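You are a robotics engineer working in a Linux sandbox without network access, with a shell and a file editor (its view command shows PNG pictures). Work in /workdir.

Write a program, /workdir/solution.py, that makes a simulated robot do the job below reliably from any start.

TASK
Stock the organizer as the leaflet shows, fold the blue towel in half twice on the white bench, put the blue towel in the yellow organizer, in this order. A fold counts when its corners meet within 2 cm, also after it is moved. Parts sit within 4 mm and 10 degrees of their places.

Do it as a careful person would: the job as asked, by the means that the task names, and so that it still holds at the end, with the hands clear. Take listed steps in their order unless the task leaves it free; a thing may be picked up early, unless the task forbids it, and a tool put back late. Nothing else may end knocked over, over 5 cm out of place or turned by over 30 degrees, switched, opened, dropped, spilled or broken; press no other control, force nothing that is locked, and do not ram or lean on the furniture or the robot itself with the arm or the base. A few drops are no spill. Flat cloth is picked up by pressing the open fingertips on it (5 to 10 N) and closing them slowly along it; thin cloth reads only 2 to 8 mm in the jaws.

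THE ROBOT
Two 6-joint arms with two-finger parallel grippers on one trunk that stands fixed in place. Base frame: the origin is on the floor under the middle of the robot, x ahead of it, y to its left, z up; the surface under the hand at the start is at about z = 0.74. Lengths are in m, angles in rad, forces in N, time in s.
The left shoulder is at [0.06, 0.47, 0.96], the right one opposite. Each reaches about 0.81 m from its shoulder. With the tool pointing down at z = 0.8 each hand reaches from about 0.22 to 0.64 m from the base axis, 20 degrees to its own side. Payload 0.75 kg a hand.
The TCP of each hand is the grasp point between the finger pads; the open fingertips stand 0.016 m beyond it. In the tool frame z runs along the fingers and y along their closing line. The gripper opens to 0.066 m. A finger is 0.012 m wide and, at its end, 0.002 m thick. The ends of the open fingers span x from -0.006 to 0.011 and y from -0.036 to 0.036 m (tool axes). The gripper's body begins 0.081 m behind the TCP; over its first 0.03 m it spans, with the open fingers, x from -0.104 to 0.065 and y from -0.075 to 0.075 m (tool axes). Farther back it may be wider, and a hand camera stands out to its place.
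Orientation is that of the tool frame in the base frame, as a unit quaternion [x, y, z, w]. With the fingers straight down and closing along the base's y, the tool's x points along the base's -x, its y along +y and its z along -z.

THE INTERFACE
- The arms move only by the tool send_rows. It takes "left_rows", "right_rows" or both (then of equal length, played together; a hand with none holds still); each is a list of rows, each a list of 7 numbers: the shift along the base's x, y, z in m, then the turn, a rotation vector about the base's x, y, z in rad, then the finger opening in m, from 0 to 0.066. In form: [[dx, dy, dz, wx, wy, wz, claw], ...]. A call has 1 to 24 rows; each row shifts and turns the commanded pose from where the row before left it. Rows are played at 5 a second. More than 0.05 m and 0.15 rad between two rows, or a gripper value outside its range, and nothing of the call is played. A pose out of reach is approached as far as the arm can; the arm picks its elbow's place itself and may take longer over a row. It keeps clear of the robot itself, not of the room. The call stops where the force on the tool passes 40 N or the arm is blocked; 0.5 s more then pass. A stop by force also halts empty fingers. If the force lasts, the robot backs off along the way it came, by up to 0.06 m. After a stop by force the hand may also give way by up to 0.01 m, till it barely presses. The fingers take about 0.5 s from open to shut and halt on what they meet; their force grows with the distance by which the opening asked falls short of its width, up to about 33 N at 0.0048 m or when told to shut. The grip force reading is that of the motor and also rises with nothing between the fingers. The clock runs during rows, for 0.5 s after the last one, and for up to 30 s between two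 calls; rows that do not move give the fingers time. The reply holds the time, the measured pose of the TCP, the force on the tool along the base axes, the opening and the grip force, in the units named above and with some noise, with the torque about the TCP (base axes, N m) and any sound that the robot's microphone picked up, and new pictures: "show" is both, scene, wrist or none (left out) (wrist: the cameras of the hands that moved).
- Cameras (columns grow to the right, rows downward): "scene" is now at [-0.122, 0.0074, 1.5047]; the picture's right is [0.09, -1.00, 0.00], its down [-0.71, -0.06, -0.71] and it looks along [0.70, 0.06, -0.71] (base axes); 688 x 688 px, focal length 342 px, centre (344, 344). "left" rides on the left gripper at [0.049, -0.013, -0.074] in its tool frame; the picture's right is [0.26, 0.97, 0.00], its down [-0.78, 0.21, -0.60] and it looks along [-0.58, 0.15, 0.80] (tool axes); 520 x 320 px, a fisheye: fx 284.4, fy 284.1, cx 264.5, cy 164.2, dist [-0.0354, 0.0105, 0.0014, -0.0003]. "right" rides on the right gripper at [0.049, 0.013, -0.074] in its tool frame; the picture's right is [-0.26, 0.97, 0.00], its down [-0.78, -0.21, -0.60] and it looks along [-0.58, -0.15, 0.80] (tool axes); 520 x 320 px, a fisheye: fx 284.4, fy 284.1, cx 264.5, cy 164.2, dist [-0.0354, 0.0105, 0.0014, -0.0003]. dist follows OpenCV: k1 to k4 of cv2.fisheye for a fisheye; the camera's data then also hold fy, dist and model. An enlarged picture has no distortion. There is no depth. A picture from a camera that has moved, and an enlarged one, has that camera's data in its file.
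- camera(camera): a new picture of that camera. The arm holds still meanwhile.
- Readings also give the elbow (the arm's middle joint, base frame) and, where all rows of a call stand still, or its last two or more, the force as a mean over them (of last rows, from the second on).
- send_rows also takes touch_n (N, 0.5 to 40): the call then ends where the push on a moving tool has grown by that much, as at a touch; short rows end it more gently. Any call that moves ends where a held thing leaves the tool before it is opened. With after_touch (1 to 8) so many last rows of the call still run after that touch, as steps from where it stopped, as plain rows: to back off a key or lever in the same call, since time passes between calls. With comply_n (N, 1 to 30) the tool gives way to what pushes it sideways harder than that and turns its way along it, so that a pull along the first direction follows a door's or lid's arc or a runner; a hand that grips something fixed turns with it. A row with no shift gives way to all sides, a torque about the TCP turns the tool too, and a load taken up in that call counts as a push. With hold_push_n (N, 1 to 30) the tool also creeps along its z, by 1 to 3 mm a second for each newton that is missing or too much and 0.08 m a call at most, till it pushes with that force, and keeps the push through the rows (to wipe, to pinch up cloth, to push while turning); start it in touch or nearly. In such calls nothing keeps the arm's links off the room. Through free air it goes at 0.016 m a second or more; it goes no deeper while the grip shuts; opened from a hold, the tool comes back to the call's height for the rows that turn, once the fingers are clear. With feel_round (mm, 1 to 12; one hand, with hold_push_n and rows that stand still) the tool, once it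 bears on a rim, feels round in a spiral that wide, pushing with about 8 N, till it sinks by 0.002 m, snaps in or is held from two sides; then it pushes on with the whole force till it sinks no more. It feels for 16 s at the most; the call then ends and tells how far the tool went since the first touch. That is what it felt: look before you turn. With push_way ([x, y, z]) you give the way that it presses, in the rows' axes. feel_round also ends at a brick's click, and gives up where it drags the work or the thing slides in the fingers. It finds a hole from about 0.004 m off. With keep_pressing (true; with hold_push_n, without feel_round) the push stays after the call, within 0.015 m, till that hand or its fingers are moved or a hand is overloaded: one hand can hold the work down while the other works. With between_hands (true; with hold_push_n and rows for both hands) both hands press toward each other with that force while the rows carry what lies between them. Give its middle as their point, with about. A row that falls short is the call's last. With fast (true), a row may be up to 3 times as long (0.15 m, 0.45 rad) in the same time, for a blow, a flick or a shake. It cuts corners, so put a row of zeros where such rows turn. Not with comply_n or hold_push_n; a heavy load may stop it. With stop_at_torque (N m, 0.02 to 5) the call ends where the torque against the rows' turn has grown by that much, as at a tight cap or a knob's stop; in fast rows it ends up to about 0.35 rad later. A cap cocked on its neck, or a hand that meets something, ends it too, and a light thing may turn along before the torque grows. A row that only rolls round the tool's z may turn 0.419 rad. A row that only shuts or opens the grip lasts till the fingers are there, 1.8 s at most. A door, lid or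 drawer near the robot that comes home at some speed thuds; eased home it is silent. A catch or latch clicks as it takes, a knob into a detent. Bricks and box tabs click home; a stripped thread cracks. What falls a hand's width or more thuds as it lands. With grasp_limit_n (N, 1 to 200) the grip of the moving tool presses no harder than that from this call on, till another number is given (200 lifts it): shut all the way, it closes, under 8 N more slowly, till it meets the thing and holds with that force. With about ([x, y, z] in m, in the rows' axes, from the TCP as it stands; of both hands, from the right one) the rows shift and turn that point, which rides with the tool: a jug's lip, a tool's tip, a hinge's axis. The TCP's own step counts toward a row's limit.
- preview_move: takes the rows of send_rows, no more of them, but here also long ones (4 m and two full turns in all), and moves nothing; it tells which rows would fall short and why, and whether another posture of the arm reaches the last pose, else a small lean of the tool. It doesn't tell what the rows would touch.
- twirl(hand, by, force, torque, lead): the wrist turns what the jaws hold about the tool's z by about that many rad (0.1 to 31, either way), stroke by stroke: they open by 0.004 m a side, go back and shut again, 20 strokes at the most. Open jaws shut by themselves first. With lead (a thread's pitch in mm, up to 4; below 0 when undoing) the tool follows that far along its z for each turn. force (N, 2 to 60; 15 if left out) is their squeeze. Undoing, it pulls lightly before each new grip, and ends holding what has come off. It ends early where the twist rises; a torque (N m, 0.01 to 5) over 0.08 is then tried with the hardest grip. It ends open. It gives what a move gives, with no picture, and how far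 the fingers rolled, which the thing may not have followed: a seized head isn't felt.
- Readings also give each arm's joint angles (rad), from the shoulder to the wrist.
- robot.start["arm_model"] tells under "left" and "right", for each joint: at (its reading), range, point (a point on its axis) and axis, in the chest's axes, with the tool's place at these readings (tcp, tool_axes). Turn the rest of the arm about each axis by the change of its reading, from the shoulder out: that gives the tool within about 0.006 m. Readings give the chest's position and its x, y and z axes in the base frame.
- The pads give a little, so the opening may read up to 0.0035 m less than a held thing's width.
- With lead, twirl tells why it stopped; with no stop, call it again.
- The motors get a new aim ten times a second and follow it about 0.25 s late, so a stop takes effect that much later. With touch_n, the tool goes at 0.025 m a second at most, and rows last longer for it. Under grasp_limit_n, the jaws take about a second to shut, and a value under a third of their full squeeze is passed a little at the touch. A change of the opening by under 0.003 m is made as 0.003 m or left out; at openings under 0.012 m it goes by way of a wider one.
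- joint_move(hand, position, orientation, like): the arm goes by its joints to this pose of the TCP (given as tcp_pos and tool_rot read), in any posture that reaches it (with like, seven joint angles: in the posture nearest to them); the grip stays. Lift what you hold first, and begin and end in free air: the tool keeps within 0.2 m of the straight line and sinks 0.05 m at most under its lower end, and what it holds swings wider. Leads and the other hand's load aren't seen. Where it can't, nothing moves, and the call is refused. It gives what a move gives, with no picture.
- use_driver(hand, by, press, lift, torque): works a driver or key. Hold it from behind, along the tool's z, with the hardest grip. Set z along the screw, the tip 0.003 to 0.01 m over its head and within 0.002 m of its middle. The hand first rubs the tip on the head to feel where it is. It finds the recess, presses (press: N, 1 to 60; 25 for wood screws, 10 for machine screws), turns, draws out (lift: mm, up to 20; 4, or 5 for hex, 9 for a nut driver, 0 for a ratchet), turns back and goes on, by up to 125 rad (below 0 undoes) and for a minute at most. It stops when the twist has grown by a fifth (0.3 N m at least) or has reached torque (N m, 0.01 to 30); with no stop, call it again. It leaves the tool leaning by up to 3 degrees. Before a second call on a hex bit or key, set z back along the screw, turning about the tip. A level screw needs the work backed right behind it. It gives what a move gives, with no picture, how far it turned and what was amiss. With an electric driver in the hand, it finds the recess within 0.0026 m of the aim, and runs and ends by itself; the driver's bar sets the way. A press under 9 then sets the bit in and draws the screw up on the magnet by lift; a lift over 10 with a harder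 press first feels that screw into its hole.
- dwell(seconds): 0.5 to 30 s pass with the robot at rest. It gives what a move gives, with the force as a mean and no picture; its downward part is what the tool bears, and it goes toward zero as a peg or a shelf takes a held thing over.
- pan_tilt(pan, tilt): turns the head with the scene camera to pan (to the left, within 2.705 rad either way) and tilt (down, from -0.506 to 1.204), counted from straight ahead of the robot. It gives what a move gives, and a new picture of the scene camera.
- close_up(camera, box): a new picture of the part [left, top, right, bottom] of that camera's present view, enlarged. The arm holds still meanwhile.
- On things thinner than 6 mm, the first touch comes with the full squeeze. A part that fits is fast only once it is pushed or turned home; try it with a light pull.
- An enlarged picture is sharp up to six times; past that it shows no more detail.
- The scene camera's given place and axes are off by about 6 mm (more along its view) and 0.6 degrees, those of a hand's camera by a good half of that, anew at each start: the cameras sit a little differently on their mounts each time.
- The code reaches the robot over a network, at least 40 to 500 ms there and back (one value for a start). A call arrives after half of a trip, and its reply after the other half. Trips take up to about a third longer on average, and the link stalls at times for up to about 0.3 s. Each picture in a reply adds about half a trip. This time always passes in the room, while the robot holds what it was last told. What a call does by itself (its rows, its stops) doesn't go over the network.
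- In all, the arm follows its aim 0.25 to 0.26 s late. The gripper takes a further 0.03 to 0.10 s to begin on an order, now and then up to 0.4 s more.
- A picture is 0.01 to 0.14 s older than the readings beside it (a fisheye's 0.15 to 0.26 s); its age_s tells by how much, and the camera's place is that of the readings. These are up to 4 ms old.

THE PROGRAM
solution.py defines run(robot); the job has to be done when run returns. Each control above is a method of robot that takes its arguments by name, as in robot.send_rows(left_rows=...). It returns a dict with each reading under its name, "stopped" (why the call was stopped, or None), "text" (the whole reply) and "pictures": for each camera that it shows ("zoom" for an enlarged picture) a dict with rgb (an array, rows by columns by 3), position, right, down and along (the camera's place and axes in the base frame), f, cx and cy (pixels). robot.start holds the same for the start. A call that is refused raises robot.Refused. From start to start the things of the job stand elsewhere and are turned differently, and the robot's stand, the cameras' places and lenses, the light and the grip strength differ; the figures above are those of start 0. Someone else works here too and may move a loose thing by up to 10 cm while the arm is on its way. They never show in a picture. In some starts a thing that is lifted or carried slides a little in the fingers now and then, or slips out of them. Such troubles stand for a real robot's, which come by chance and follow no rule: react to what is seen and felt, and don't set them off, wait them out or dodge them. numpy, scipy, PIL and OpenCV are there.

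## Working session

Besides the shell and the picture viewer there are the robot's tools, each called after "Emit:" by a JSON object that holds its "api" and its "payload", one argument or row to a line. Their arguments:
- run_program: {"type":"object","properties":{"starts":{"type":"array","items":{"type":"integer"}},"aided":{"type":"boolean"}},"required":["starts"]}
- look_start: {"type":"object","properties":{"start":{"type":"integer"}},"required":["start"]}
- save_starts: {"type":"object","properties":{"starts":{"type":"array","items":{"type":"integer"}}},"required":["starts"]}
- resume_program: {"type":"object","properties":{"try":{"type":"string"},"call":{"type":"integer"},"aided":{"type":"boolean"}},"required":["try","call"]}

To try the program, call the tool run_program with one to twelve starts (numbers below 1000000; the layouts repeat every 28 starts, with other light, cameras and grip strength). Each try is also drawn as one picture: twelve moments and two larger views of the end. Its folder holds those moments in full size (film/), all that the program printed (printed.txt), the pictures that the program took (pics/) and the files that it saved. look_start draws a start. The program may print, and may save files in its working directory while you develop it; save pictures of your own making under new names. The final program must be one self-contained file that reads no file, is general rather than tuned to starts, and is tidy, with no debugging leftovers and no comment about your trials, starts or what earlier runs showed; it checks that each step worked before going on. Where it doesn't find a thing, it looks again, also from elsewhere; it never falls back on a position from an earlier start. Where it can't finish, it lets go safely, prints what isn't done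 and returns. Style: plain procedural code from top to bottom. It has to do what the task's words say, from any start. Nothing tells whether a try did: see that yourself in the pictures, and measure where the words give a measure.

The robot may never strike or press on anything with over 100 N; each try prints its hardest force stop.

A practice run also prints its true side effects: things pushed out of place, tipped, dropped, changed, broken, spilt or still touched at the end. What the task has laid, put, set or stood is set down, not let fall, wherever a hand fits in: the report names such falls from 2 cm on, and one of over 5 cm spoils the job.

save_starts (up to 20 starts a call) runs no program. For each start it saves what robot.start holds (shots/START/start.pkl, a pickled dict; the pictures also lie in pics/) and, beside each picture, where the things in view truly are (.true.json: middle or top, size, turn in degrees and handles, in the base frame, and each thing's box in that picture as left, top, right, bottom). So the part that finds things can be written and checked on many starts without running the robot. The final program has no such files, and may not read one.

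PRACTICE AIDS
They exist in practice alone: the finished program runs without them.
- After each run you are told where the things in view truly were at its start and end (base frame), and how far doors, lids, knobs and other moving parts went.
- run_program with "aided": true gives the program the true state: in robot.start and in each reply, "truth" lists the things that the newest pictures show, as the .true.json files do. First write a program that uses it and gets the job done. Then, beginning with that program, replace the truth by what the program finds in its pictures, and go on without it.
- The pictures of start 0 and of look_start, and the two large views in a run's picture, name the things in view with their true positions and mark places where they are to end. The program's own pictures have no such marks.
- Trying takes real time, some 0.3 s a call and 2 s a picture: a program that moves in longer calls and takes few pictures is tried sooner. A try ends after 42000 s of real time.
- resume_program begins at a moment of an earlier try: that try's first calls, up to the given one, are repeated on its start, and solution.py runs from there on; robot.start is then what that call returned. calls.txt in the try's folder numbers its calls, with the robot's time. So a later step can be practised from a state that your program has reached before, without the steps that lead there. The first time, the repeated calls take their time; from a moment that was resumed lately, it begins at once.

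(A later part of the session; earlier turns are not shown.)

```bash
cd /workdir; cat dev/p1_core.py
```

```text
import cv2
import numpy as np
from scipy.optimize import least_squares
from scipy.spatial import cKDTree
from scipy.spatial.transform import Rotation

# ---------------------------------------------------------------- the robot and the bench

BENCH = 0.74
SHOULDER = {'left': np.array([0.06, 0.47, 0.96]), 'right': np.array([0.06, -0.47, 0.96])}
SIDE = {'left': 1, 'right': -1}
UPPER_ARM, BEND, FOREARM, HAND = np.hypot(0.0595, 0.3), np.arctan2(0.0595, 0.3), 0.3, 0.1998
REACH = 0.59                 # the farthest that the wrist is sent from the shoulder
TIP = 0.016                  # the fingertips beyond the TCP
OPEN = 0.066
DOWN = np.diag([-1.0, 1.0, -1.0])
UP = np.array([0.0, 0.0, 1.0])

# What is known of each arm (readings, friction state, calibration) and of the scene camera.
ARM = {hand: {'slack': np.zeros(6), 'grip': OPEN, 'error': np.zeros(14)} for hand in SHOULDER}
SCENE = {'error': np.zeros(6)}


class GiveUp(Exception):
    """A step can't be finished."""


# ---------------------------------------------------------------- geometry

def rot(vector):
    return Rotation.from_rotvec(vector).as_matrix()


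def rot_y(angle):
    return rot(np.multiply.outer(angle, [0, 1, 0]).reshape(-1, 3)).reshape(np.shape(angle) + (3, 3))


def rot_z(angle):
    return rot(np.multiply.outer(angle, [0, 0, 1]).reshape(-1, 3)).reshape(np.shape(angle) + (3, 3))


def norm(vectors):
    return np.linalg.norm(vectors, axis=-1)


def unit(vectors):
    return vectors / np.maximum(norm(vectors), 1e-12)[..., None]


def wrap(angle):
    return (angle + np.pi) % (2 * np.pi) - np.pi


def bearing(vector):
    return np.arctan2(vector[1], vector[0])


def heading(angle):
    return np.array([np.cos(angle), np.sin(angle)])


def at(point, z):
    return np.array([point[0], point[1], z])


def tool(yaw, tilt=0.0):
    """Fingers down, closing across the heading yaw, their tips tilted toward that heading."""
    return rot_z(yaw) @ rot_y(-tilt) @ DOWN


def turn_between(a, b):
    return Rotation.from_matrix(b @ a.T).as_rotvec()


def yaw_of(hand, pose):
    """The hand's yaw, counted so that it lies within the wrist's range round the arm's own bearing."""
    outward = bearing(pose[0] - HAND * pose[1][:, 2] - SHOULDER[hand])
    return outward + wrap(bearing(pose[1][:, 1]) - np.pi / 2 - outward)


def line(hand, start, end, step=0.035, turn=0.13):
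    """Poses between two poses, without the first, with the wrist going straight."""
    wrist, swing = start[0] - HAND * start[1][:, 2], yaw_of(hand, end) - yaw_of(hand, start)
    shift, lean = end[0] - HAND * end[1][:, 2] - wrist, turn_between(start[1], rot_z(-swing) @ end[1])
    count = max(1, int(np.ceil(max(norm(end[0] - start[0]) / step, np.hypot(swing, norm(lean)) / turn))))
    shares = np.arange(1, count + 1) / count
    turned = rot_z(swing * shares) @ rot(np.outer(shares, lean)) @ start[1]
    return list(zip(wrist + np.outer(shares, shift) + HAND * turned[..., 2], turned))


# ---------------------------------------------------------------- the arm's model

def forward(hand, q):
    upper = rot_z(q[0]) @ rot_y(q[1])
    fore = upper @ rot_y(q[2])
    axes = fore @ rot_z(q[3]) @ rot_y(q[4]) @ rot_z(q[5])
    return SHOULDER[hand] + upper @ [0.0595, 0, 0.3] + FOREARM * fore[:, 2] + HAND * axes[:, 2], axes


def inverse(hand, position, axes):
    """The joint angles for a pose, or for many."""
    wrist = position - HAND * axes[..., 2] - SHOULDER[hand]
    fold = np.arccos(np.clip((norm(wrist) ** 2 - UPPER_ARM ** 2 - FOREARM ** 2) / (2 * UPPER_ARM * FOREARM), -1, 1))
    waist = np.arctan2(wrist[..., 1], wrist[..., 0])
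    pitch = (np.arctan2(norm(wrist[..., :2]), wrist[..., 2]) + fold
             - np.arctan2(FOREARM * np.sin(fold), UPPER_ARM + FOREARM * np.cos(fold)))
    rest = np.swapaxes(rot_z(waist) @ rot_y(pitch), -1, -2) @ axes
    return np.stack([waist, pitch - fold - BEND, fold + BEND, np.arctan2(rest[..., 1, 2], rest[..., 0, 2]),
                     np.arccos(np.clip(rest[..., 2, 2], -1, 1)), np.arctan2(rest[..., 2, 1], -rest[..., 2, 0])], -1)


def reaches(hand, position, axes, reach=REACH):
    span = norm(position - HAND * axes[..., 2] - SHOULDER[hand])
    q = np.abs(inverse(hand, position, axes))
    return (0.16 < span) & (span < reach) & (q[..., 3] < 1.6) & (0.25 < q[..., 4]) & (q[..., 4] < 2.08) & (q[..., 5] < 2.9)


def joint_error(q, error):
    """How far the joints truly are from their readings: an offset each, and a sag under the arm's weight."""
    upper, fore, hand = np.sin([q[1] + BEND, q[1] + q[2], q[1] + q[2] + q[4]])
    sag = error[12:14] * [(upper + 0.7 * fore + 0.15 * hand) / 1.5 - 0.8, fore + 0.2 * hand - 1]
    return error[:6] + [0, sag[0], sag[1], 0, 0, 0]


def true_pose(hand, read, error):
    q = inverse(hand, *read)
    return forward(hand, q + joint_error(q, error))


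def read_joints(hand, pose):
    """The joint readings at which the tool truly has this pose."""
    q, error = inverse(hand, *pose), ARM[hand]['error']
    return q - joint_error(q - joint_error(q, error), error)


def lead(q, slack):
    """How far the command has to run ahead of the joints, slack being the way (-1 to 1) they last went."""
    out = UPPER_ARM * np.sin(q[1] + BEND) + FOREARM * np.sin(q[1] + q[2]) + HAND * np.sin(q[1] + q[2] + q[4])
    band = np.array([0.002, np.interp(out, [0.3, 0.4, 0.55], [0.013, 0.016, 0.02]), 0.007, 0.002, 0.002, 0.001])
    return slack * band + [0, np.interp(out, [0.35, 0.55], [0, -0.016]), 0, 0, 0, 0]


def tcp(hand):
    return true_pose(hand, ARM[hand]['read'], ARM[hand]['error'])


# ---------------------------------------------------------------- cameras

def given_camera(picture):
    camera = dict(picture, pos=np.array(picture['position']))
    camera['axes'] = np.column_stack([picture['right'], picture['down'], picture['along']])
    return camera


def scene_camera(picture, error):
    camera = given_camera(picture)
    camera.update(pos=camera['pos'] + error[:3], axes=rot(error[3:]) @ camera['axes'])
    return camera


def hand_camera(picture, hand, read, error):
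    camera = given_camera(picture)
    position, axes = true_pose(hand, read, error)
    camera.update(pos=position + axes @ ((camera['pos'] - read[0]) @ read[1] + error[6:9]),
                  axes=axes @ rot(error[9:12]) @ read[1].T @ camera['axes'])
    return camera


def lens(camera, angle):
    return 1 + sum(k * angle ** (2 * i + 2) for i, k in enumerate(camera['dist']))


def project(camera, points):
    local = (points - camera['pos']) @ camera['axes']
    if 'dist' in camera:
        radius = np.maximum(norm(local[..., :2]), 1e-9)
        angle = np.arctan2(radius, local[..., 2])
        scale = angle * lens(camera, angle) / radius
    else:
        scale = 1 / np.maximum(local[..., 2], 1e-6)
    return local[..., :2] * scale[..., None] * [camera['f'], camera.get('fy', camera['f'])] + [camera['cx'], camera['cy']]


def rays(camera, pixels):
    flat = (np.asarray(pixels) - [camera['cx'], camera['cy']]) / [camera['f'], camera.get('fy', camera['f'])]
    depth = np.ones(flat.shape[:-1])
    if 'dist' in camera:
        angle = bent = np.maximum(norm(flat), 1e-9)
        for _ in range(6):
            angle = bent / lens(camera, angle)
        depth = bent / np.tan(angle)
    return unit(np.concatenate([flat, depth[..., None]], -1)) @ camera['axes'].T


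def on_level(origin, directions, z=BENCH):
    return origin + directions * ((z - origin[2]) / np.minimum(directions[..., 2], -0.05))[..., None]


def sample(camera, points, image=None, outside=0):
    """The picture's values where these points (a grid) appear in it."""
    pixels = project(camera, points).astype(np.float32)
    return cv2.remap(camera['rgb'] if image is None else image, pixels[..., 0], pixels[..., 1], cv2.INTER_LINEAR,
                     borderValue=outside)


def level_grid(middle, half, pitch, z=BENCH):
    steps = np.arange(-half, half, pitch)
    return np.stack(np.broadcast_arrays(middle[0] + steps[:, None], middle[1] + steps[None], z), -1)


def box_around(camera, points):
    pixels = project(camera, np.asarray(points))
    size = camera['rgb'].shape[1::-1]
    low, high = np.clip(pixels.min(0), 0, np.subtract(size, 12)), np.clip(pixels.max(0), 12, size)
    return [int(low[0]), int(low[1]), int(max(high[0], low[0] + 12)), int(max(high[1], low[1] + 12))]


def scene_zoom(robot, middle, half):
    """An enlarged picture of the scene camera round a point."""
    camera = scene_camera(SCENE['picture'], SCENE['error'])
    corners = [middle + half * (a * camera['axes'][:, 0] + b * camera['axes'][:, 1]) for a in (-1, 1) for b in (-1, 1)]
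    picture = note(robot.close_up(camera='scene', box=box_around(camera, corners)))['pictures']['zoom']
    return scene_camera(picture, SCENE['error'])


def hand_view(robot, hand):
    picture = note(robot.camera(camera=hand))['pictures'][hand]
    return hand_camera(picture, hand, ARM[hand]['read'], ARM[hand]['error'])


def mounted(camera, pose):
    """A hand's camera in the tool's axes."""
    return dict(camera, pos=(camera['pos'] - pose[0]) @ pose[1], axes=pose[1].T @ camera['axes'])


def covered(camera, clouds, margin=0):
    """The pixels that the hulls of these clouds of points cover."""
    mask = np.zeros(camera['rgb'].shape[:2], np.uint8)
    for cloud in clouds:
        cv2.fillConvexPoly(mask, cv2.convexHull(np.clip(project(camera, cloud), -2000, 3000).round().astype(np.int32)), 1)
    return cv2.dilate(mask, np.ones((2 * margin + 1,) * 2))


# ---------------------------------------------------------------- moving

def note(reply):
    for hand, arm in ARM.items():
        if hand + '_tcp_pos' in reply:
            arm['read'] = np.array(reply[hand + '_tcp_pos']), Rotation.from_quat(reply[hand + '_tool_rot']).as_matrix()
            arm['width'] = reply[hand + '_grip_width']
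            arm['force'] = np.array(reply[hand + '_wrist_force'])
    return reply


def send(robot, commands, grips, **options):
    """Plays each hand's list of command poses, the first of which is where its command stands."""
    rows = {hand: [] for hand in commands}
    for k in range(1, len(next(iter(commands.values())))):
        steps = {hand: np.r_[poses[k][0] - poses[k - 1][0], turn_between(poses[k - 1][1], poses[k][1])]
                 for hand, poses in commands.items()}
        parts = int(max(max(norm(s[:3]) / 0.049, norm(s[3:]) / 0.147) for s in steps.values())) + 1
        for hand, step in steps.items():
            rows[hand] += [[*map(float, step / parts), float(grips[hand][k - 1])]] * parts
    count = len(next(iter(rows.values())))
    for first in range(0, count, 24):
        asked = {hand + '_rows': rows[hand][first:first + 24] for hand in rows}
        asked.update({name: value for name, value in options.items() if name != 'show' or first + 24 >= count})
        reply = note(robot.send_rows(**asked))
        for hand in rows:
            ARM[hand]['grip'] = asked[hand + '_rows'][-1][6]
        if reply['stopped']:
            break
    return reply


def follow(robot, paths, grip=None, **options):
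    """Moves each hand through its true poses, with the command leading the joints by their friction."""
    count = max(map(len, paths.values()))
    commands, grips = {}, {}
    for hand, path in paths.items():
        arm = ARM[hand]
        q = inverse(hand, *arm['read'])
        commands[hand] = [forward(hand, q + lead(q, arm['slack']))]
        for pose in path + path[-1:] * (count - len(path)):
            before, q = q, read_joints(hand, pose)
            arm['slack'] = np.clip(arm['slack'] + (q - before) / 0.0015, -1, 1)
            commands[hand].append(forward(hand, q + lead(q, arm['slack'])))
        grips[hand] = np.broadcast_to(arm['grip'] if grip is None else grip, count)
    return send(robot, commands, grips, **options)


def move(robot, hand, position, axes, step=0.035, **options):
    return follow(robot, {hand: line(hand, tcp(hand), (np.array(position, float), axes), step)}, **options)


def move_through(robot, hand, poses, step=0.035, **options):
    path = [tcp(hand)]
    for pose in poses:
        path += line(hand, path[-1], pose, step)
    return follow(robot, {hand: path[1:]}, **options)


def settle(robot, hand, position, axes, within=0.0015, tries=3):
    """Corrects what is left of a move."""
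    for _ in range(tries):
        if norm(tcp(hand)[0] - position) < within:
            break
        move(robot, hand, position, axes)


def hold_still(robot, hand, grips, **options):
    """Rows that move only the fingers."""
    still = [ARM[hand]['read']] * (len(grips) + 1)
    return send(robot, {hand: still}, {hand: grips}, **options)


def parked(hand):
    """A pose in which the arm hides nothing of the bench from the scene camera."""
    return np.array([0.22, 0.72 * SIDE[hand], 1.02]), tool(0.7 * SIDE[hand])


# ---------------------------------------------------------------- calibration on the bench's scratches

def scratches(camera, middle, half):
    """The scratches near a point: for each its ray in the camera's axes, then numbers for its shade and direction."""
    grid = level_grid(middle, half, 0.001)
    colour = cv2.GaussianBlur(sample(camera, grid).astype(np.float32), (0, 0), 0.8) + 1
    grey = colour.mean(2)
    bare = (np.ptp(colour, axis=2) < 0.33 * colour.max(2)) & (colour[..., 2] < 1.12 * colour[..., 0]) & (grey > 20)
    if bare.sum() < 1000:
        return np.zeros((0, 6))
    bare &= grey > 0.42 * np.percentile(grey[bare], 85)
    bare &= camera['pos'][2] - BENCH > 0.5 * norm(grid - camera['pos'])
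    bare = cv2.erode(bare.astype(np.uint8), np.ones((7, 7)))
    contrast = np.log((grey + 0.5) / (cv2.medianBlur(np.clip(grey, 0, 255).astype(np.uint8), 17) + 1.0))
    found = []
    for shade, least in ((-1, 0.055), (1, 0.045)):
        count, labels, stats, _ = cv2.connectedComponentsWithStats((shade * contrast > least).astype(np.uint8))
        for label in np.flatnonzero((stats[:, 4] >= 10) & (stats[:, 4] < 250)):
            left, top, width, height = stats[label, :4]
            cells = tuple(np.add(np.nonzero(labels[top:top + height, left:left + width] == label), [[top], [left]]))
            weights = shade * contrast[cells]
            if not bare[cells].all() or weights.max() < 1.5 * least:
                continue
            spread, ways = np.linalg.eigh(np.cov(grid[cells][:, :2].T, aweights=weights))
            if spread[0] < 0.0016 ** 2:
                ray = unit((weights @ grid[cells] / weights.sum() - camera['pos']) @ camera['axes'])
                length = min(np.sqrt(12 * spread[1]), 0.015)
                found.append([*ray, 0.05 * shade, *(0.8 * length * heading(2 * bearing(ways[:, 1])))])
    return np.array(found).reshape(-1, 6)


def laid_out(camera, marks):
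    """The scratches' places on the bench, followed by their shades and directions."""
    return np.column_stack([on_level(camera['pos'], marks[:, :3] @ camera['axes'].T)[:, :2], marks[:, 3:]])


def finger_mask(pictures):
    """What stays dark in all of a hand's pictures."""
    grey = np.percentile([picture['rgb'].max(2) for picture in pictures], 70, axis=0).astype(np.float32)
    dark, light = np.percentile(grey, [12, 70])
    return cv2.GaussianBlur(grey, (0, 0), 0.6) < (dark + light) / 2


FINGER_CORNERS = np.array([[0.0072, -0.0334, TIP], [0.0072, 0.0334, TIP]])


def fingertip_pixels(camera, read, mask):
    """Where the outermost corners of the open fingers are in a hand's picture."""
    pixels, tips = np.column_stack([columns, rows]), []
    for corner in FINGER_CORNERS:
        tip, back = project(camera, read[0] + np.array([corner, corner - [0.003, 0, 0.02]]) @ read[1].T)
        near = pixels[norm(pixels - tip) < 28]
        if len(near) < 20:
            return None
        height = near @ unit(tip - back)
        tips.append(near[height > height.max() - 0.7].mean(0))
    return np.array(tips)


def rough_error(hand, views, tree):
    """The joint offsets for the turn of the hand that lays most of its scratches on the scene camera's."""
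    steps = np.radians(np.arange(-7.5, 7.6, 1.5))
    turns = Rotation.from_rotvec(np.stack(np.meshgrid(steps, steps, steps), -1).reshape(-1, 3)).as_matrix()
    score = np.zeros(len(turns))
    for picture, read, marks in views:
        camera, waist = given_camera(picture), rot_z(inverse(hand, *read)[0])
        turned = waist @ turns @ waist.T
        origins = (read[0] + turned @ (camera['pos'] - read[0]))[:, None]
        ways = np.einsum('tij,nj->tni', turned @ camera['axes'], marks[:, :3])
        places = (origins + ways * (BENCH - origins[..., 2:]) / ways[..., 2:])[..., :2]
        looks = np.broadcast_to(marks[:, 3:], (len(turns), len(marks), 3))
        score += np.exp(-0.5 * (tree.query(np.concatenate([places, looks], -1))[0] / 0.008) ** 2).sum(1)
    read = views[0][1]
    waist = rot_z(inverse(hand, *read)[0])
    best = waist @ turns[np.argmax(score)] @ waist.T
    return np.r_[inverse(hand, read[0], best @ read[1]) - inverse(hand, *read), np.zeros(8)]


def fit_errors(scene_marks, views, tips):
    """Fits the errors of the scene camera and of both arms. Returns them, and each hand's count of matches."""
    def errors(x):
        return {'scene': x[:6], 'left': x[6:20], 'right': x[20:]}

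    def mapped(x):
        return laid_out(scene_camera(SCENE['picture'], x[:6]), scene_marks)

    def seen(x):
        return np.vstack([laid_out(hand_camera(picture, hand, read, errors(x)[hand]), marks)
                          for hand in ARM for picture, read, marks in views[hand]])

    def misfit(x):
        parts = [((seen(x) - mapped(x)[nearest])[matched, :2] / 0.0012).ravel(), x / usual]
        for hand in ARM:
            if tips[hand] is not None:
                picture, read, _ = views[hand][0]
                position, axes = true_pose(hand, read, errors(x)[hand])
                corners = project(hand_camera(picture, hand, read, errors(x)[hand]), position + FINGER_CORNERS @ axes.T)
                parts.append((corners - tips[hand]).ravel() / 0.8)
        return np.concatenate(parts)

    usual = np.r_[[0.006] * 3, [0.008] * 3, np.tile([0.05] * 6 + [0.003] * 3 + [0.005] * 3 + [0.01] * 2, 2)]
    tree = cKDTree(mapped(np.zeros(6)))
    x = np.concatenate([np.zeros(6)] + [rough_error(hand, views[hand], tree) for hand in ARM])
    for gate in (0.02, 0.014, 0.01, 0.007, 0.006, 0.005):
        gaps, nearest = cKDTree(mapped(x)).query(seen(x))
        matched = gaps < gate
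        x = least_squares(misfit, x, loss='soft_l1', x_scale=usual, max_nfev=6).x
    close = norm((seen(x) - mapped(x)[nearest])[:, :2]) < 0.0015
    split = sum(len(marks) for _, _, marks in views['left'])
    return errors(x), {'left': close[:split].sum(), 'right': close[split:].sum()}


# Poses (x, y, z, yaw, tilt) from which the left and the right hand look at the bench.
SURVEY = [((0.36, 0.47, 0.93, 0.0, 0.0), (0.36, -0.36, 0.95, 0.0, 0.0)),
          ((0.52, 0.55, 0.92, 0.2, 0.0), (0.44, -0.16, 0.95, 0.8, 0.0)),
          ((0.66, 0.60, 0.92, 0.3, 0.5), (0.42, 0.03, 0.94, 0.9, 0.4)),
          ((0.76, 0.52, 0.90, 0.0, 0.7), (0.38, 0.12, 0.92, 1.5, 0.55)),
          ((0.58, 0.58, 0.93, 1.0, 0.0), (0.36, -0.02, 0.96, -0.4, 0.0)),
          ((0.41, 0.60, 0.92, 1.2, 0.0), (0.32, -0.18, 0.94, 2.2, 0.0)),
          ((0.52, 0.38, 0.96, -0.2, -0.35), (0.50, -0.22, 0.95, 1.6, 0.0)),
          ((0.59, 0.42, 0.92, -0.8, 0.0), (0.62, -0.26, 0.95, 0.4, 0.35)),
          ((0.67, 0.36, 0.94, -0.15, 0.45), (0.66, -0.42, 0.95, 0.0, 0.5)),
          ((0.52, 0.25, 0.93, 0.8, 0.0), (0.57, -0.38, 0.95, -0.8, 0.0)),
          ((0.42, 0.12, 0.94, -0.8, 0.0), (0.50, -0.38, 0.97, 0.2, -0.35)),
          ((0.42, -0.03, 0.94, -0.9, 0.4), (0.45, -0.45, 0.95, -1.4, 0.0)),
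          ((0.36, 0.30, 0.93, -1.6, 0.0), (0.38, -0.30, 0.95, 1.2, 0.0))]


def calibrate(robot):
    """Finds how far the arms and the cameras are from where they are read."""
    follow(robot, {hand: line(hand, tcp(hand), parked(hand), 0.045) for hand in ARM})
    SCENE['picture'] = note(robot.pan_tilt(pan=0.08, tilt=0.85))['pictures']['scene']
    SCENE['bench'] = [scene_zoom(robot, np.array([0.55, y, BENCH]), 0.31) for y in (0.5, 0.05, -0.38)]
    scene_marks = np.vstack([scratches(camera, (0.58, y), 0.38) for camera, y in zip(SCENE['bench'], (0.5, 0.05, -0.38))])
    views = {hand: [] for hand in ARM}
    for shift in ([0, 0, 0], [-0.03, 0.04, 0.02], [-0.05, 0, 0]):
        for poses in SURVEY:
            goals = {hand: (np.add(pose[:3], shift), tool(*pose[3:])) for hand, pose in zip(ARM, poses)}
            follow(robot, {hand: line(hand, tcp(hand), goals[hand], 0.045) for hand in ARM})
            pictures = send(robot, {hand: [ARM[hand]['read']] * 2 for hand in ARM}, {hand: [OPEN] for hand in ARM},
                            show='wrist')['pictures']
            for hand in ARM:
                camera = given_camera(pictures[hand])
                marks = scratches(camera, camera['pos'] + 0.15 * camera['axes'][:, 2], 0.36)
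                views[hand].append((pictures[hand], ARM[hand]['read'], marks))
        tips = {}
        for hand in ARM:
            ARM[hand]['fingers'] = finger_mask([view[0] for view in views[hand]])
            tips[hand] = fingertip_pixels(given_camera(views[hand][0][0]), views[hand][0][1], ARM[hand]['fingers'])
        errors, matches = fit_errors(scene_marks, views, tips)
        if min(matches.values()) >= 30:
            break
    else:
        raise GiveUp('the hands could not be located over the bench')
    SCENE['error'] = errors['scene']
    SCENE['bench'] = [scene_camera(camera, SCENE['error']) for camera in SCENE['bench']]
    for hand in ARM:
        ARM[hand]['error'] = errors[hand]
        ARM[hand]['camera'] = mounted(hand_view(robot, hand), tcp(hand))
    return {hand: [hand_camera(picture, hand, read, errors[hand]) for picture, read, _ in views[hand]] for hand in ARM}
```

```bash
cd /workdir; cat dev/p4_towel.py; cat dev/x_dev.py dev/x_fold.py
```

```text
# ---------------------------------------------------------------- seeing the towel

TOWEL = np.array([0.33, 0.295])
CLOTH = BENCH + 0.002
ROOM = {}


def is_blue(rgb):
    colour = cv2.GaussianBlur(rgb.astype(np.float32), (0, 0), 0.7)
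    return (colour[..., 2] > 1.25 * colour[..., 0] + 4) & (colour[..., 2] > 1.05 * colour[..., 1])


def survey_room(organizer):
    """Finds the bench's near and left edges."""
    grid = level_grid((0.55, 0.55), 0.42, 0.004)
    colour = sample(SCENE['bench'][0], grid).astype(np.float32) + 1
    grey = colour.mean(2)
    pale = (np.ptp(colour, axis=2) < 0.33 * colour.max(2)) & (grey > 20)
    white = pale & (grey > 0.72 * np.percentile(grey[pale], 70)) | is_blue(colour)
    seen = grey > 1
    rows = white[:, 30:110].sum(1) > 0.5 * seen[:, 30:110].sum(1)
    columns = white[70:150].sum(0) > 0.5 * seen[70:150].sum(0)
    ROOM['near'] = grid[np.flatnonzero(~rows[:90]).max(initial=0) + 1, 0, 0]
    ROOM['left'] = grid[0, 80 + np.flatnonzero(~columns[80:]).min(initial=len(columns) - 81), 1]
    ROOM['organizer'] = organizer
    ROOM['right'] = organizer['middle'][1] + np.abs(rot_z(organizer['yaw'])[1, :2]) @ [0.165, 0.128]


def room_at(points):
    """How far points are inside the free part of the bench."""
    x, y = points[..., 0], points[..., 1]
    leaflet = np.maximum(y - ROOM['right'] - 0.05, 0.62 - x)
    return np.min([x - ROOM['near'], ROOM['left'] - y, organizer_gap(points), leaflet], axis=0)


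def towel_outline(camera):
    """The outline of the towel on the bench, counterclockwise in steps of 2 mm."""
    grid = level_grid((0.55, 0.42), 0.48, 0.001, CLOTH)
    blue = cv2.morphologyEx(is_blue(sample(camera, grid)).astype(np.uint8), cv2.MORPH_CLOSE, np.ones((3, 3)))
    contours = cv2.findContours(blue, cv2.RETR_EXTERNAL, cv2.CHAIN_APPROX_NONE)[0]
    contour = max(contours, key=cv2.contourArea, default=None)
    if contour is None or cv2.contourArea(contour) < 4000:
        return None
    points = grid[contour[:, 0, 1], contour[:, 0, 0], :2]
    points = (np.roll(points, 1, 0) + points + np.roll(points, -1, 0)) / 3
    if area_of(points) < 0:
        points = points[::-1]
    along = np.r_[0, np.cumsum(norm(np.diff(points, axis=0)))]
    return np.column_stack([np.interp(np.arange(0, along[-1], 0.002), along, points[:, k]) for k in (0, 1)])


def cross(a, b):
    return a[..., 0] * b[..., 1] - a[..., 1] * b[..., 0]


def area_of(outline):
    return cross(outline, np.roll(outline, -1, 0)).sum() / 2


def centre_of(outline):
    ahead = np.roll(outline, -1, 0)
    return cross(outline, ahead) @ (outline + ahead) / (6 * area_of(outline))


def outline_corners(outline):
    """The points of the outline that can be taken between the fingers, with how much each is like a true corner."""
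    ahead, behind = np.roll(outline, -14, 0) - outline, np.roll(outline, 14, 0) - outline
    angles = np.arctan2(cross(ahead, behind), (ahead * behind).sum(1)) % (2 * np.pi)
    found = []
    for index in np.argsort(angles):
        if angles[index] > 2.45:
            break
        if any(norm(outline[index] - other['point']) < 0.04 for other in found):
            continue
        straight = []
        for way in (1, -1):
            side = outline[(index + way * np.arange(2, 160)) % len(outline)]
            lengths = [n for n in range(8, 158, 6) if np.abs(cross(side[:n] - side[0], unit(side[n] - side[0]))).max() < 0.004]
            straight.append(0.002 * max(lengths, default=4))
        square = np.exp(-((angles[index] - np.pi / 2) / 0.6) ** 2)
        found.append({'point': outline[index], 'inward': unit(unit(ahead[index]) + unit(behind[index])),
                      'angle': angles[index], 'straight': straight,
                      'quality': square * (0.4 + 0.3 * sum(min(length / 0.15, 1) for length in straight))})
    return found


def look_at_towel(robot):
    """Takes the hand out of the way and returns the scene camera's view and the towel's outline."""
    position, axes = tcp('left')
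    move_through(robot, 'left', [(at(position, max(position[2], 0.86)), axes), parked('left')], 0.048)
    middle = at(ROOM.get('towel', (0.52, 0.4)), CLOTH)
    for half in (0.25, 0.36, 0.5):
        camera = scene_zoom(robot, middle, half)
        outline = towel_outline(camera)
        if outline is not None:
            middle = at(centre_of(outline), CLOTH)
            pixels = project(camera, np.column_stack([outline, np.full(len(outline), CLOTH)]))
            if pixels.min() > 4 and (pixels.max(0) < np.subtract(camera['rgb'].shape[1::-1], 5)).all():
                ROOM['towel'] = middle[:2]
                return camera, outline
    raise GiveUp('the towel is not to be seen')


# ---------------------------------------------------------------- handling cloth

def tips_at(point, yaw, lean=0.0):
    """The left hand's pose with its fingertips level and at a point, leaning as little as its reach allows."""
    outward = np.sign(heading(yaw) @ (point - SHOULDER['left'])[:2])
    for tilt in lean + outward * np.arange(0, 0.72, 0.03):
        axes = tool(yaw, tilt)
        position = point - axes @ [0.0025 + 0.006 * np.clip(tilt / 0.1, -1, 1), 0, TIP]
        if reaches('left', position - 0.008 * UP, axes):
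            return position, axes
    return None


def within_reach(points, yaws):
    """A quick form of tips_at for many points."""
    out = points - SHOULDER['left'][:2]
    along = np.abs(out[..., 0] * np.cos(yaws) + out[..., 1] * np.sin(yaws))
    across = np.sqrt(np.maximum(norm(out) ** 2 - along ** 2, 0))
    return (np.hypot(np.maximum(along - 0.125, 0), across) < REACH - 0.015) & (norm(out) > 0.2)


def easy_yaw(point, yaw):
    """Of the two yaws with the same closing line, the one nearer to the arm's own bearing."""
    outward = bearing(point[:2] - SHOULDER['left'][:2])
    return outward + wrap(2 * (yaw - outward)) / 2


def pinch(robot, point, yaw, opening=OPEN, force=7):
    """Presses the open fingertips down round a point and closes them. Tells whether they hold cloth."""
    creep = 0.004 * unit(point - SHOULDER['left'][:2])
    pose = tips_at(at(point - creep, CLOTH), yaw)
    if pose is None:
        return False
    position, axes = pose
    move_through(robot, 'left', [(at(position, 0.84), axes)], 0.048, grip=opening)
    near = (position + 0.008 * UP, axes)
    follow(robot, {'left': line('left', tcp('left'), near, 0.03) + line('left', near, (position - 0.004 * UP, axes), 0.006)})
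    hold_still(robot, 'left', [opening] * 3 + list(np.linspace(opening, 0, 6)[1:]) + [0], hold_push_n=force)
    ARM['left']['slack'][1] = 1
    move(robot, 'left', position + 0.012 * UP, axes, 0.008)
    return ARM['left']['width'] > 0.0008


def let_go(robot, opening=0.03):
    hold_still(robot, 'left', [opening])


def trail(hitch, body, way, lengths):
    """A flat thing is dragged by a point, its middle lying at body from there. Returns its turn and its travel."""
    arm = 1.2 * norm(body)
    before = wrap(bearing(-body) - way)
    after = 2 * np.arctan(np.tan(before / 2) * np.exp(-lengths / arm))
    travel = lengths + arm * np.log(np.cos(before / 2) ** 2 / np.cos(after / 2) ** 2)
    return after - before, travel


def possible_drags(hull, centre, corner):
    """For each drag by this corner that the room allows: its end, the towel's turn and the towel's travel."""
    point, lengths, drags = corner['point'], np.arange(0.04, 0.42, 0.03), []
    grasp = point + 0.024 * corner['inward']
    yaw = easy_yaw(grasp, bearing(corner['inward']))
    if not within_reach(grasp, yaw) or organizer_gap(grasp) < 0.05 or room_at(grasp) < 0.015:
        return drags
    least = min(room_at(hull).min() - 0.01, 0.0)
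    for way in bearing(point - centre) + np.radians(np.arange(-90, 91, 15)):
        turns, travels = trail(grasp, centre - grasp, way, lengths)
        ends = grasp + lengths[:, None] * heading(way)
        c, s = np.cos(turns)[:, None], np.sin(turns)[:, None]
        x, y = (hull - grasp).T
        hulls = ends[:, None] + np.stack([c * x - s * y, s * x + c * y], -1)
        fine = (room_at(hulls).min(1) > least - 0.02) & (room_at(ends) > 0.035) & within_reach(ends, yaw + turns)
        fine &= organizer_gap(ends) > 0.075
        for k in range(np.argmin(np.r_[fine, False])):
            drags.append({'grasp': grasp, 'yaw': yaw, 'end': ends[k], 'turn': turns[k], 'travel': travels[k], 'way': way,
                          'hull': hulls[k], 'body': centre - grasp})
    return drags


def carried(drag, points):
    return drag['end'] + (points - drag['grasp']) @ rot_z(drag['turn'])[:2, :2].T


def plan_drag(outline, history):
    """The drag that pulls out the most cloth, also counting the best one that it leaves room for."""
    hull = cv2.convexHull(outline.astype(np.float32))[:, 0]
    hull = cv2.approxPolyDP(hull, 0.006, True)[:, 0].astype(float)
    centre, corners = centre_of(outline), outline_corners(outline)
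    for corner in corners:
        out = unit(corner['point'] - centre)
        corner['short'] = max(norm(TOWEL) - np.ptp(hull @ out), 0)
        stale = sum(weight * max(out @ way, 0) ** 4 for way, weight in history)
        corner['worth'] = corner['quality'] / (1 + 3 * stale)

    def gain(corner, drag):
        return corner['worth'] * min(drag['travel'], 1.6 * corner['short'] + 0.02, 0.28) * (1 - 0.25 * abs(drag['turn']))

    best = (0, None)
    for corner in corners:
        drags = sorted(possible_drags(hull, centre, corner), key=lambda drag: -gain(corner, drag))
        for drag in drags[:12] + drags[12::6]:
            later = [0]
            for other in corners:
                if other is not corner and other['worth'] > 0.3 * max(c['worth'] for c in corners):
                    moved = dict(other, point=carried(drag, other['point']), inward=rot_z(drag['turn'])[:2, :2] @ other['inward'])
                    later += [gain(other, d) for d in possible_drags(drag['hull'], carried(drag, centre), moved)]
            score = gain(corner, drag) + 0.6 * max(later) + 0.1 * min(room_at(drag['hull']).min(), 0)
            if score > best[0]:
                best = (score, drag)
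    return best[1]


def drag_towel(robot, drag):
    if not pinch(robot, drag['grasp'], drag['yaw']):
        let_go(robot)
        return False
    length, path = norm(drag['end'] - drag['grasp']), []
    for gone in np.linspace(0, length, int(length / 0.025) + 2)[1:]:
        turn = trail(drag['grasp'], drag['body'], drag['way'], gone)[0]
        height = CLOTH + min(0.012, 0.004 + 0.2 * (length - gone))
        path.append(tips_at(at(drag['grasp'] + gone * heading(drag['way']), height), drag['yaw'] + turn))
    follow(robot, {'left': [pose for pose in path if pose is not None]})
    let_go(robot)
    ROOM['towel'] = carried(drag, drag['grasp'] + drag['body'])
    return True

import pickle, os, time, json
LOG=[]; TRUTH={}
_note=note
def note(reply):
    if reply.get('truth'):
        for t in reply['truth']:
            if 'nipple' not in t['name'] and 'centre' in t: TRUTH[t['name']]=t
        TRUTH['all']=reply['truth']
    if 'time' in reply: TRUTH['time']=reply['time']
    return _note(reply)
def log(*a):
    with open('log.txt','a') as f: print('%.0f'%TRUTH.get('time',0),*a,file=f)
np.set_printoptions(precision=4,suppress=True,linewidth=200)
def start_no(): return int(os.getcwd().split('start')[-1].split('_')[0])
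def cached_calibrate(robot):
    note(robot.start); fn='/workdir/cache/cal%d.pkl'%start_no()
    if os.path.exists(fn):
        follow(robot, {hand: line(hand, tcp(hand), parked(hand), 0.045) for hand in ARM})
        pic = note(robot.pan_tilt(pan=0.08, tilt=0.85))['pictures']['scene']
        A,S,V=pickle.load(open(fn,'rb')); SCENE.update(S); SCENE['picture']=pic
        for h in ARM: ARM[h]['error']=A[h]['error']; ARM[h]['fingers']=A[h]['fingers']
        return V
    t0=time.time(); V=calibrate(robot); log('cal',time.time()-t0,[len(V[h]) for h in V],SCENE['error'],[ARM[h]['error'] for h in ARM])
    pickle.dump((ARM,SCENE,V),open(fn,'wb')); pickle.dump(TRUTH,open(fn.replace('cal','truth'),'wb'))
    follow(robot, {hand: line(hand, tcp(hand), (tcp(hand)[0]+[0,0,0.1],tool(0)), 0.045) for hand in ARM})
    follow(robot, {hand: line(hand, tcp(hand), parked(hand), 0.045) for hand in ARM})
    return V
def corners(): return np.array(TRUTH['blue towel']['own_corners'])

_send=send
def send(robot,commands,grips,**o):
    r=_send(robot,commands,grips,**o)
    if r['stopped']: log('  STOP',r['stopped'][:90])
    return r
SHOT=[0]
def snap(cam,tag,arrows=(),mid=(0.54,0.48),half=0.34):
    g=level_grid(mid,half,0.001,0.743); im=sample(cam,g)[::-1,::-1,::-1].copy()
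    px=lambda q:(int((mid[1]+half-q[1])*1e3),int((mid[0]+half-q[0])*1e3))
    for k,p in enumerate(corners()):
        u=px(on_level(cam['pos'],unit(p-cam['pos']),0.743))
        cv2.circle(im,u,3,(0,0,255),1); cv2.putText(im,'%d:%d'%(k,round((p[2]-0.74)*1e3)),(u[0]+5,u[1]),0,0.7,(0,0,255),2)
    for a,b in arrows: cv2.arrowedLine(im,px(a),px(b),(0,160,0),2,tipLength=0.08)
    cv2.putText(im,'s%d.%d %s %.2f'%(start_no(),SHOT[0],tag,TRUTH['blue towel']['lies_open']),(5,36),0,1.2,(0,100,0),3)
    cv2.imwrite('top%02d.png'%SHOT[0],im); pickle.dump((cam,TRUTH['blue towel']),open('top%02d.pkl'%SHOT[0],'wb')); SHOT[0]+=1
    log('TOP',SHOT[0]-1,tag,TRUTH['blue towel']['lies_open'],corners().ravel())
def truth_box():
    o=TRUTH['yellow organizer']; a=np.radians(o['yaw']+90)
    return {'middle':np.array(o['centre'][:2]),'yaw':a}
KEPT=[0]
def keep(tag,hand,view,nipple,held=None):
    cam={k:v for k,v in view.items() if k not in('colour','classes')}
    pickle.dump(dict(tag=tag,hand=hand,cam=cam,mount=ARM[hand]['camera']|{'rgb':None},pose=tcp(hand),width=ARM[hand]['width'],k=NIPPLES.index(nipple) if False else [n is nipple for n in NIPPLES].index(True),held=held,nipples=[dict(n) for n in NIPPLES],org=ORGANIZER['pose'],white=dict(WHITE),truth=TRUTH.get('all')),open('k%03d_%s.pkl'%(KEPT[0],tag),'wb')); KEPT[0]+=1
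def log_truth():
    out=[]
    for n in NIPPLES:
        T=[t for t in TRUTH.get('all',[]) if t['name'].startswith(n['kind']) and abs(t['size'][2]-n['length'])<0.003]
        out.append(n['state'][:2]+(':%d/%d'%(1e3*norm(np.array(T[0]['centre'])-n['middle']),T[0]['tilt']) if T and n['middle'] is not None else ''))
    log('TRUTH',*out)
def begin(robot):
    V = cached_calibrate(robot)
    for h in ARM: ARM[h]['camera'] = mounted(hand_view(robot, h), tcp(h))
    WHITE.update(scene=white_of(SCENE['bench']), left=white_of(V['left']), right=white_of(V['right']))
    find_bench([read_view(c, 'scene') for c in SCENE['bench']])
    H = cv2.dilate(ARM['right']['fingers'].astype(np.uint8), np.ones((5, 5)))
    return [read_view(c, 'right', H) for c in V['right']]
def keep_views(views):
    pickle.dump(dict(views=[{k:v for k,v in w.items() if k not in('colour','classes')}|{'seen':w['colour'][...,3]>0.5} for w in views],nipples=[dict(n) for n in NIPPLES],org=ORGANIZER['pose'],white=dict(WHITE),top=dict(TOP),truth=TRUTH.get('all')),open('s%03d.pkl'%KEPT[0],'wb'))
def experiment(robot): pass
LIMIT=[1e9]
_follow=follow
def follow(robot,paths,grip=None,**o):
    if TRUTH.get('time',0)>LIMIT[0]: LIMIT[0]=1e9; raise GiveUp('time limit')
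    return _follow(robot,paths,grip,**o)

def tips():
    p, a = tcp('left'); return p + a @ [0.0025, 0, TIP]
def variant():
    q = json.load(open('/workdir/dev/queue.json')); v = q.pop(0)
    if '/tmp/mock' not in os.getcwd(): json.dump(q, open('/workdir/dev/queue.json', 'w'))
    log('VARIANT', v); return v
def resumed(robot):
    note(robot.start); A, S, V = pickle.load(open('/workdir/cache/cal%d.pkl' % start_no(), 'rb')); SCENE.update(S)
    for h in ARM: ARM[h]['error'] = A[h]['error']; ARM[h]['fingers'] = A[h]['fingers']
    TRUTH.update({k: v for k, v in pickle.load(open('/workdir/cache/truth%d.pkl' % start_no(), 'rb')).items() if k not in TRUTH})
    note(robot.dwell(seconds=0.5)); survey_room(truth_box())
def nearest_corner(outline, p):
    return min(outline_corners(outline), key=lambda c: norm(c['point'] - p[:2]))
OFFS = []
def tc(): return corners() + (at(np.median(OFFS, 0), 0) if OFFS else 0)
def learn_offset(outline):
    for p in corners():
        c = nearest_corner(outline, p)
        if p[2] < 0.7425 and abs(c['angle'] - 1.57) < 0.25 and norm(c['point'] - p[:2]) < 0.018: OFFS.append(c['point'] - 0.002 * c['inward'] - p[:2])
def mm(v, d=0): return ((np.asarray(v) * 1e3).round(d) if d else (np.asarray(v) * 1e3).round().astype(int)).ravel().tolist()
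def best_way(point, bis, spread=0.8):
    def cost(w):
        p = tips_at(at(point, CLOTH), easy_yaw(point, bearing(w) + np.pi / 2))
        return 9 if p is None else np.arccos(-p[1][2, 2]) + 0.3 * np.arccos(min(1, w @ bis))
    return min([rot_z(a * spread)[:2, :2] @ bis for a in (0, 0.4, -0.4, 0.7, -0.7, 1, -1)], key=cost)
def nip(robot, inner, way, opening=0.04, force=7, yaw=None, z=CLOTH):
    """inner finger on inner; way = from the outer to the inner finger. Returns yaw."""
    yaw = easy_yaw(inner, bearing(way) + np.pi / 2) if yaw is None else yaw
    pose = tips_at(at(inner - opening / 2 * way, z), yaw)
    if pose is None: log('  unreachable'); return None
    position, axes = pose
    move_through(robot, 'left', [(at(position, 0.83), axes), (position + 0.04 * UP, axes)], 0.048, grip=opening, show='wrist')
    move(robot, 'left', position + 0.010 * UP, axes, 0.02)
    err = at(tcp('left')[0] - position, 0)
    follow(robot, {'left': line('left', tcp('left'), (position - 0.004 * UP - 0.5 * err, axes), 0.007)})
    hold_still(robot, 'left', [opening] * 2 + [0.66 * opening, 0.33 * opening, 0], hold_push_n=force)
    p, a = tcp('left'); ARM['left']['slack'][1] = 1
    move(robot, 'left', at(p, position[2] + 0.012), axes, 0.008, grip=0, show='wrist')
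    k = np.argmin(norm(tc() - tips())); log('   nip w', ARM['left']['width'], 'corner', k, mm(tc()[k] - tips()), 'err', mm(err), 'tilt %.2f' % np.arccos(-axes[2, 2]))
    if ARM['left']['width'] > 0.0008: return yaw
    let_go(robot); move(robot, 'left', at(p, 0.81), axes)
def lead_cloth(robot, points, yaw0, yaw1, step=0.025, **o):
    pts = np.vstack([tips(), points]); s = np.r_[0, np.cumsum(norm(np.diff(pts, axis=0)))]
    path = [tips_at(np.array([np.interp(t * s[-1], s, pts[:, k]) for k in range(3)]), yaw0 + t * (yaw1 - yaw0)) for t in np.linspace(0, 1, int(max(s[-1] / step, abs(yaw1 - yaw0) / 0.13)) + 2)[1:]]
    if any(p is None for p in path): log('   path out of reach', sum(p is None for p in path), len(path))
    path = [p for p in path if p is not None]
    if path: follow(robot, {'left': path}, **o)
def release(robot, opening=0.02, **o):
    hold_still(robot, 'left', [opening]); p, a = tcp('left'); move(robot, 'left', p + 0.04 * UP, a, 0.02, **o)
def fit_rect(outline, anchors=()):
    best = (-9e9,)
    for ang in np.radians(np.arange(0, 180, 1.5)):
        R = rot_z(ang)[:2, :2]; L = outline[::3] @ R; lo, hi = L.min(0), L.max(0)
        for x0 in (lo[0] + 0.002, hi[0] - 0.002 - TOWEL[0]):
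            for y0 in (lo[1] + 0.002, hi[1] - 0.002 - TOWEL[1]):
                mid = np.array([x0, y0]) + TOWEL / 2; d = (np.abs(L - mid) - TOWEL / 2).max(1)
                box = (mid + TOWEL / 2 * [[-1, -1], [1, -1], [1, 1], [-1, 1]]) @ R.T
                sc = np.exp(-(d / 0.008) ** 2).sum() - (d > 0.012).sum() - sum(400 * min(norm(box - a).min(), 0.08) for a in anchors)
                if sc > best[0]: best = (sc, box)
    return best[1]
```

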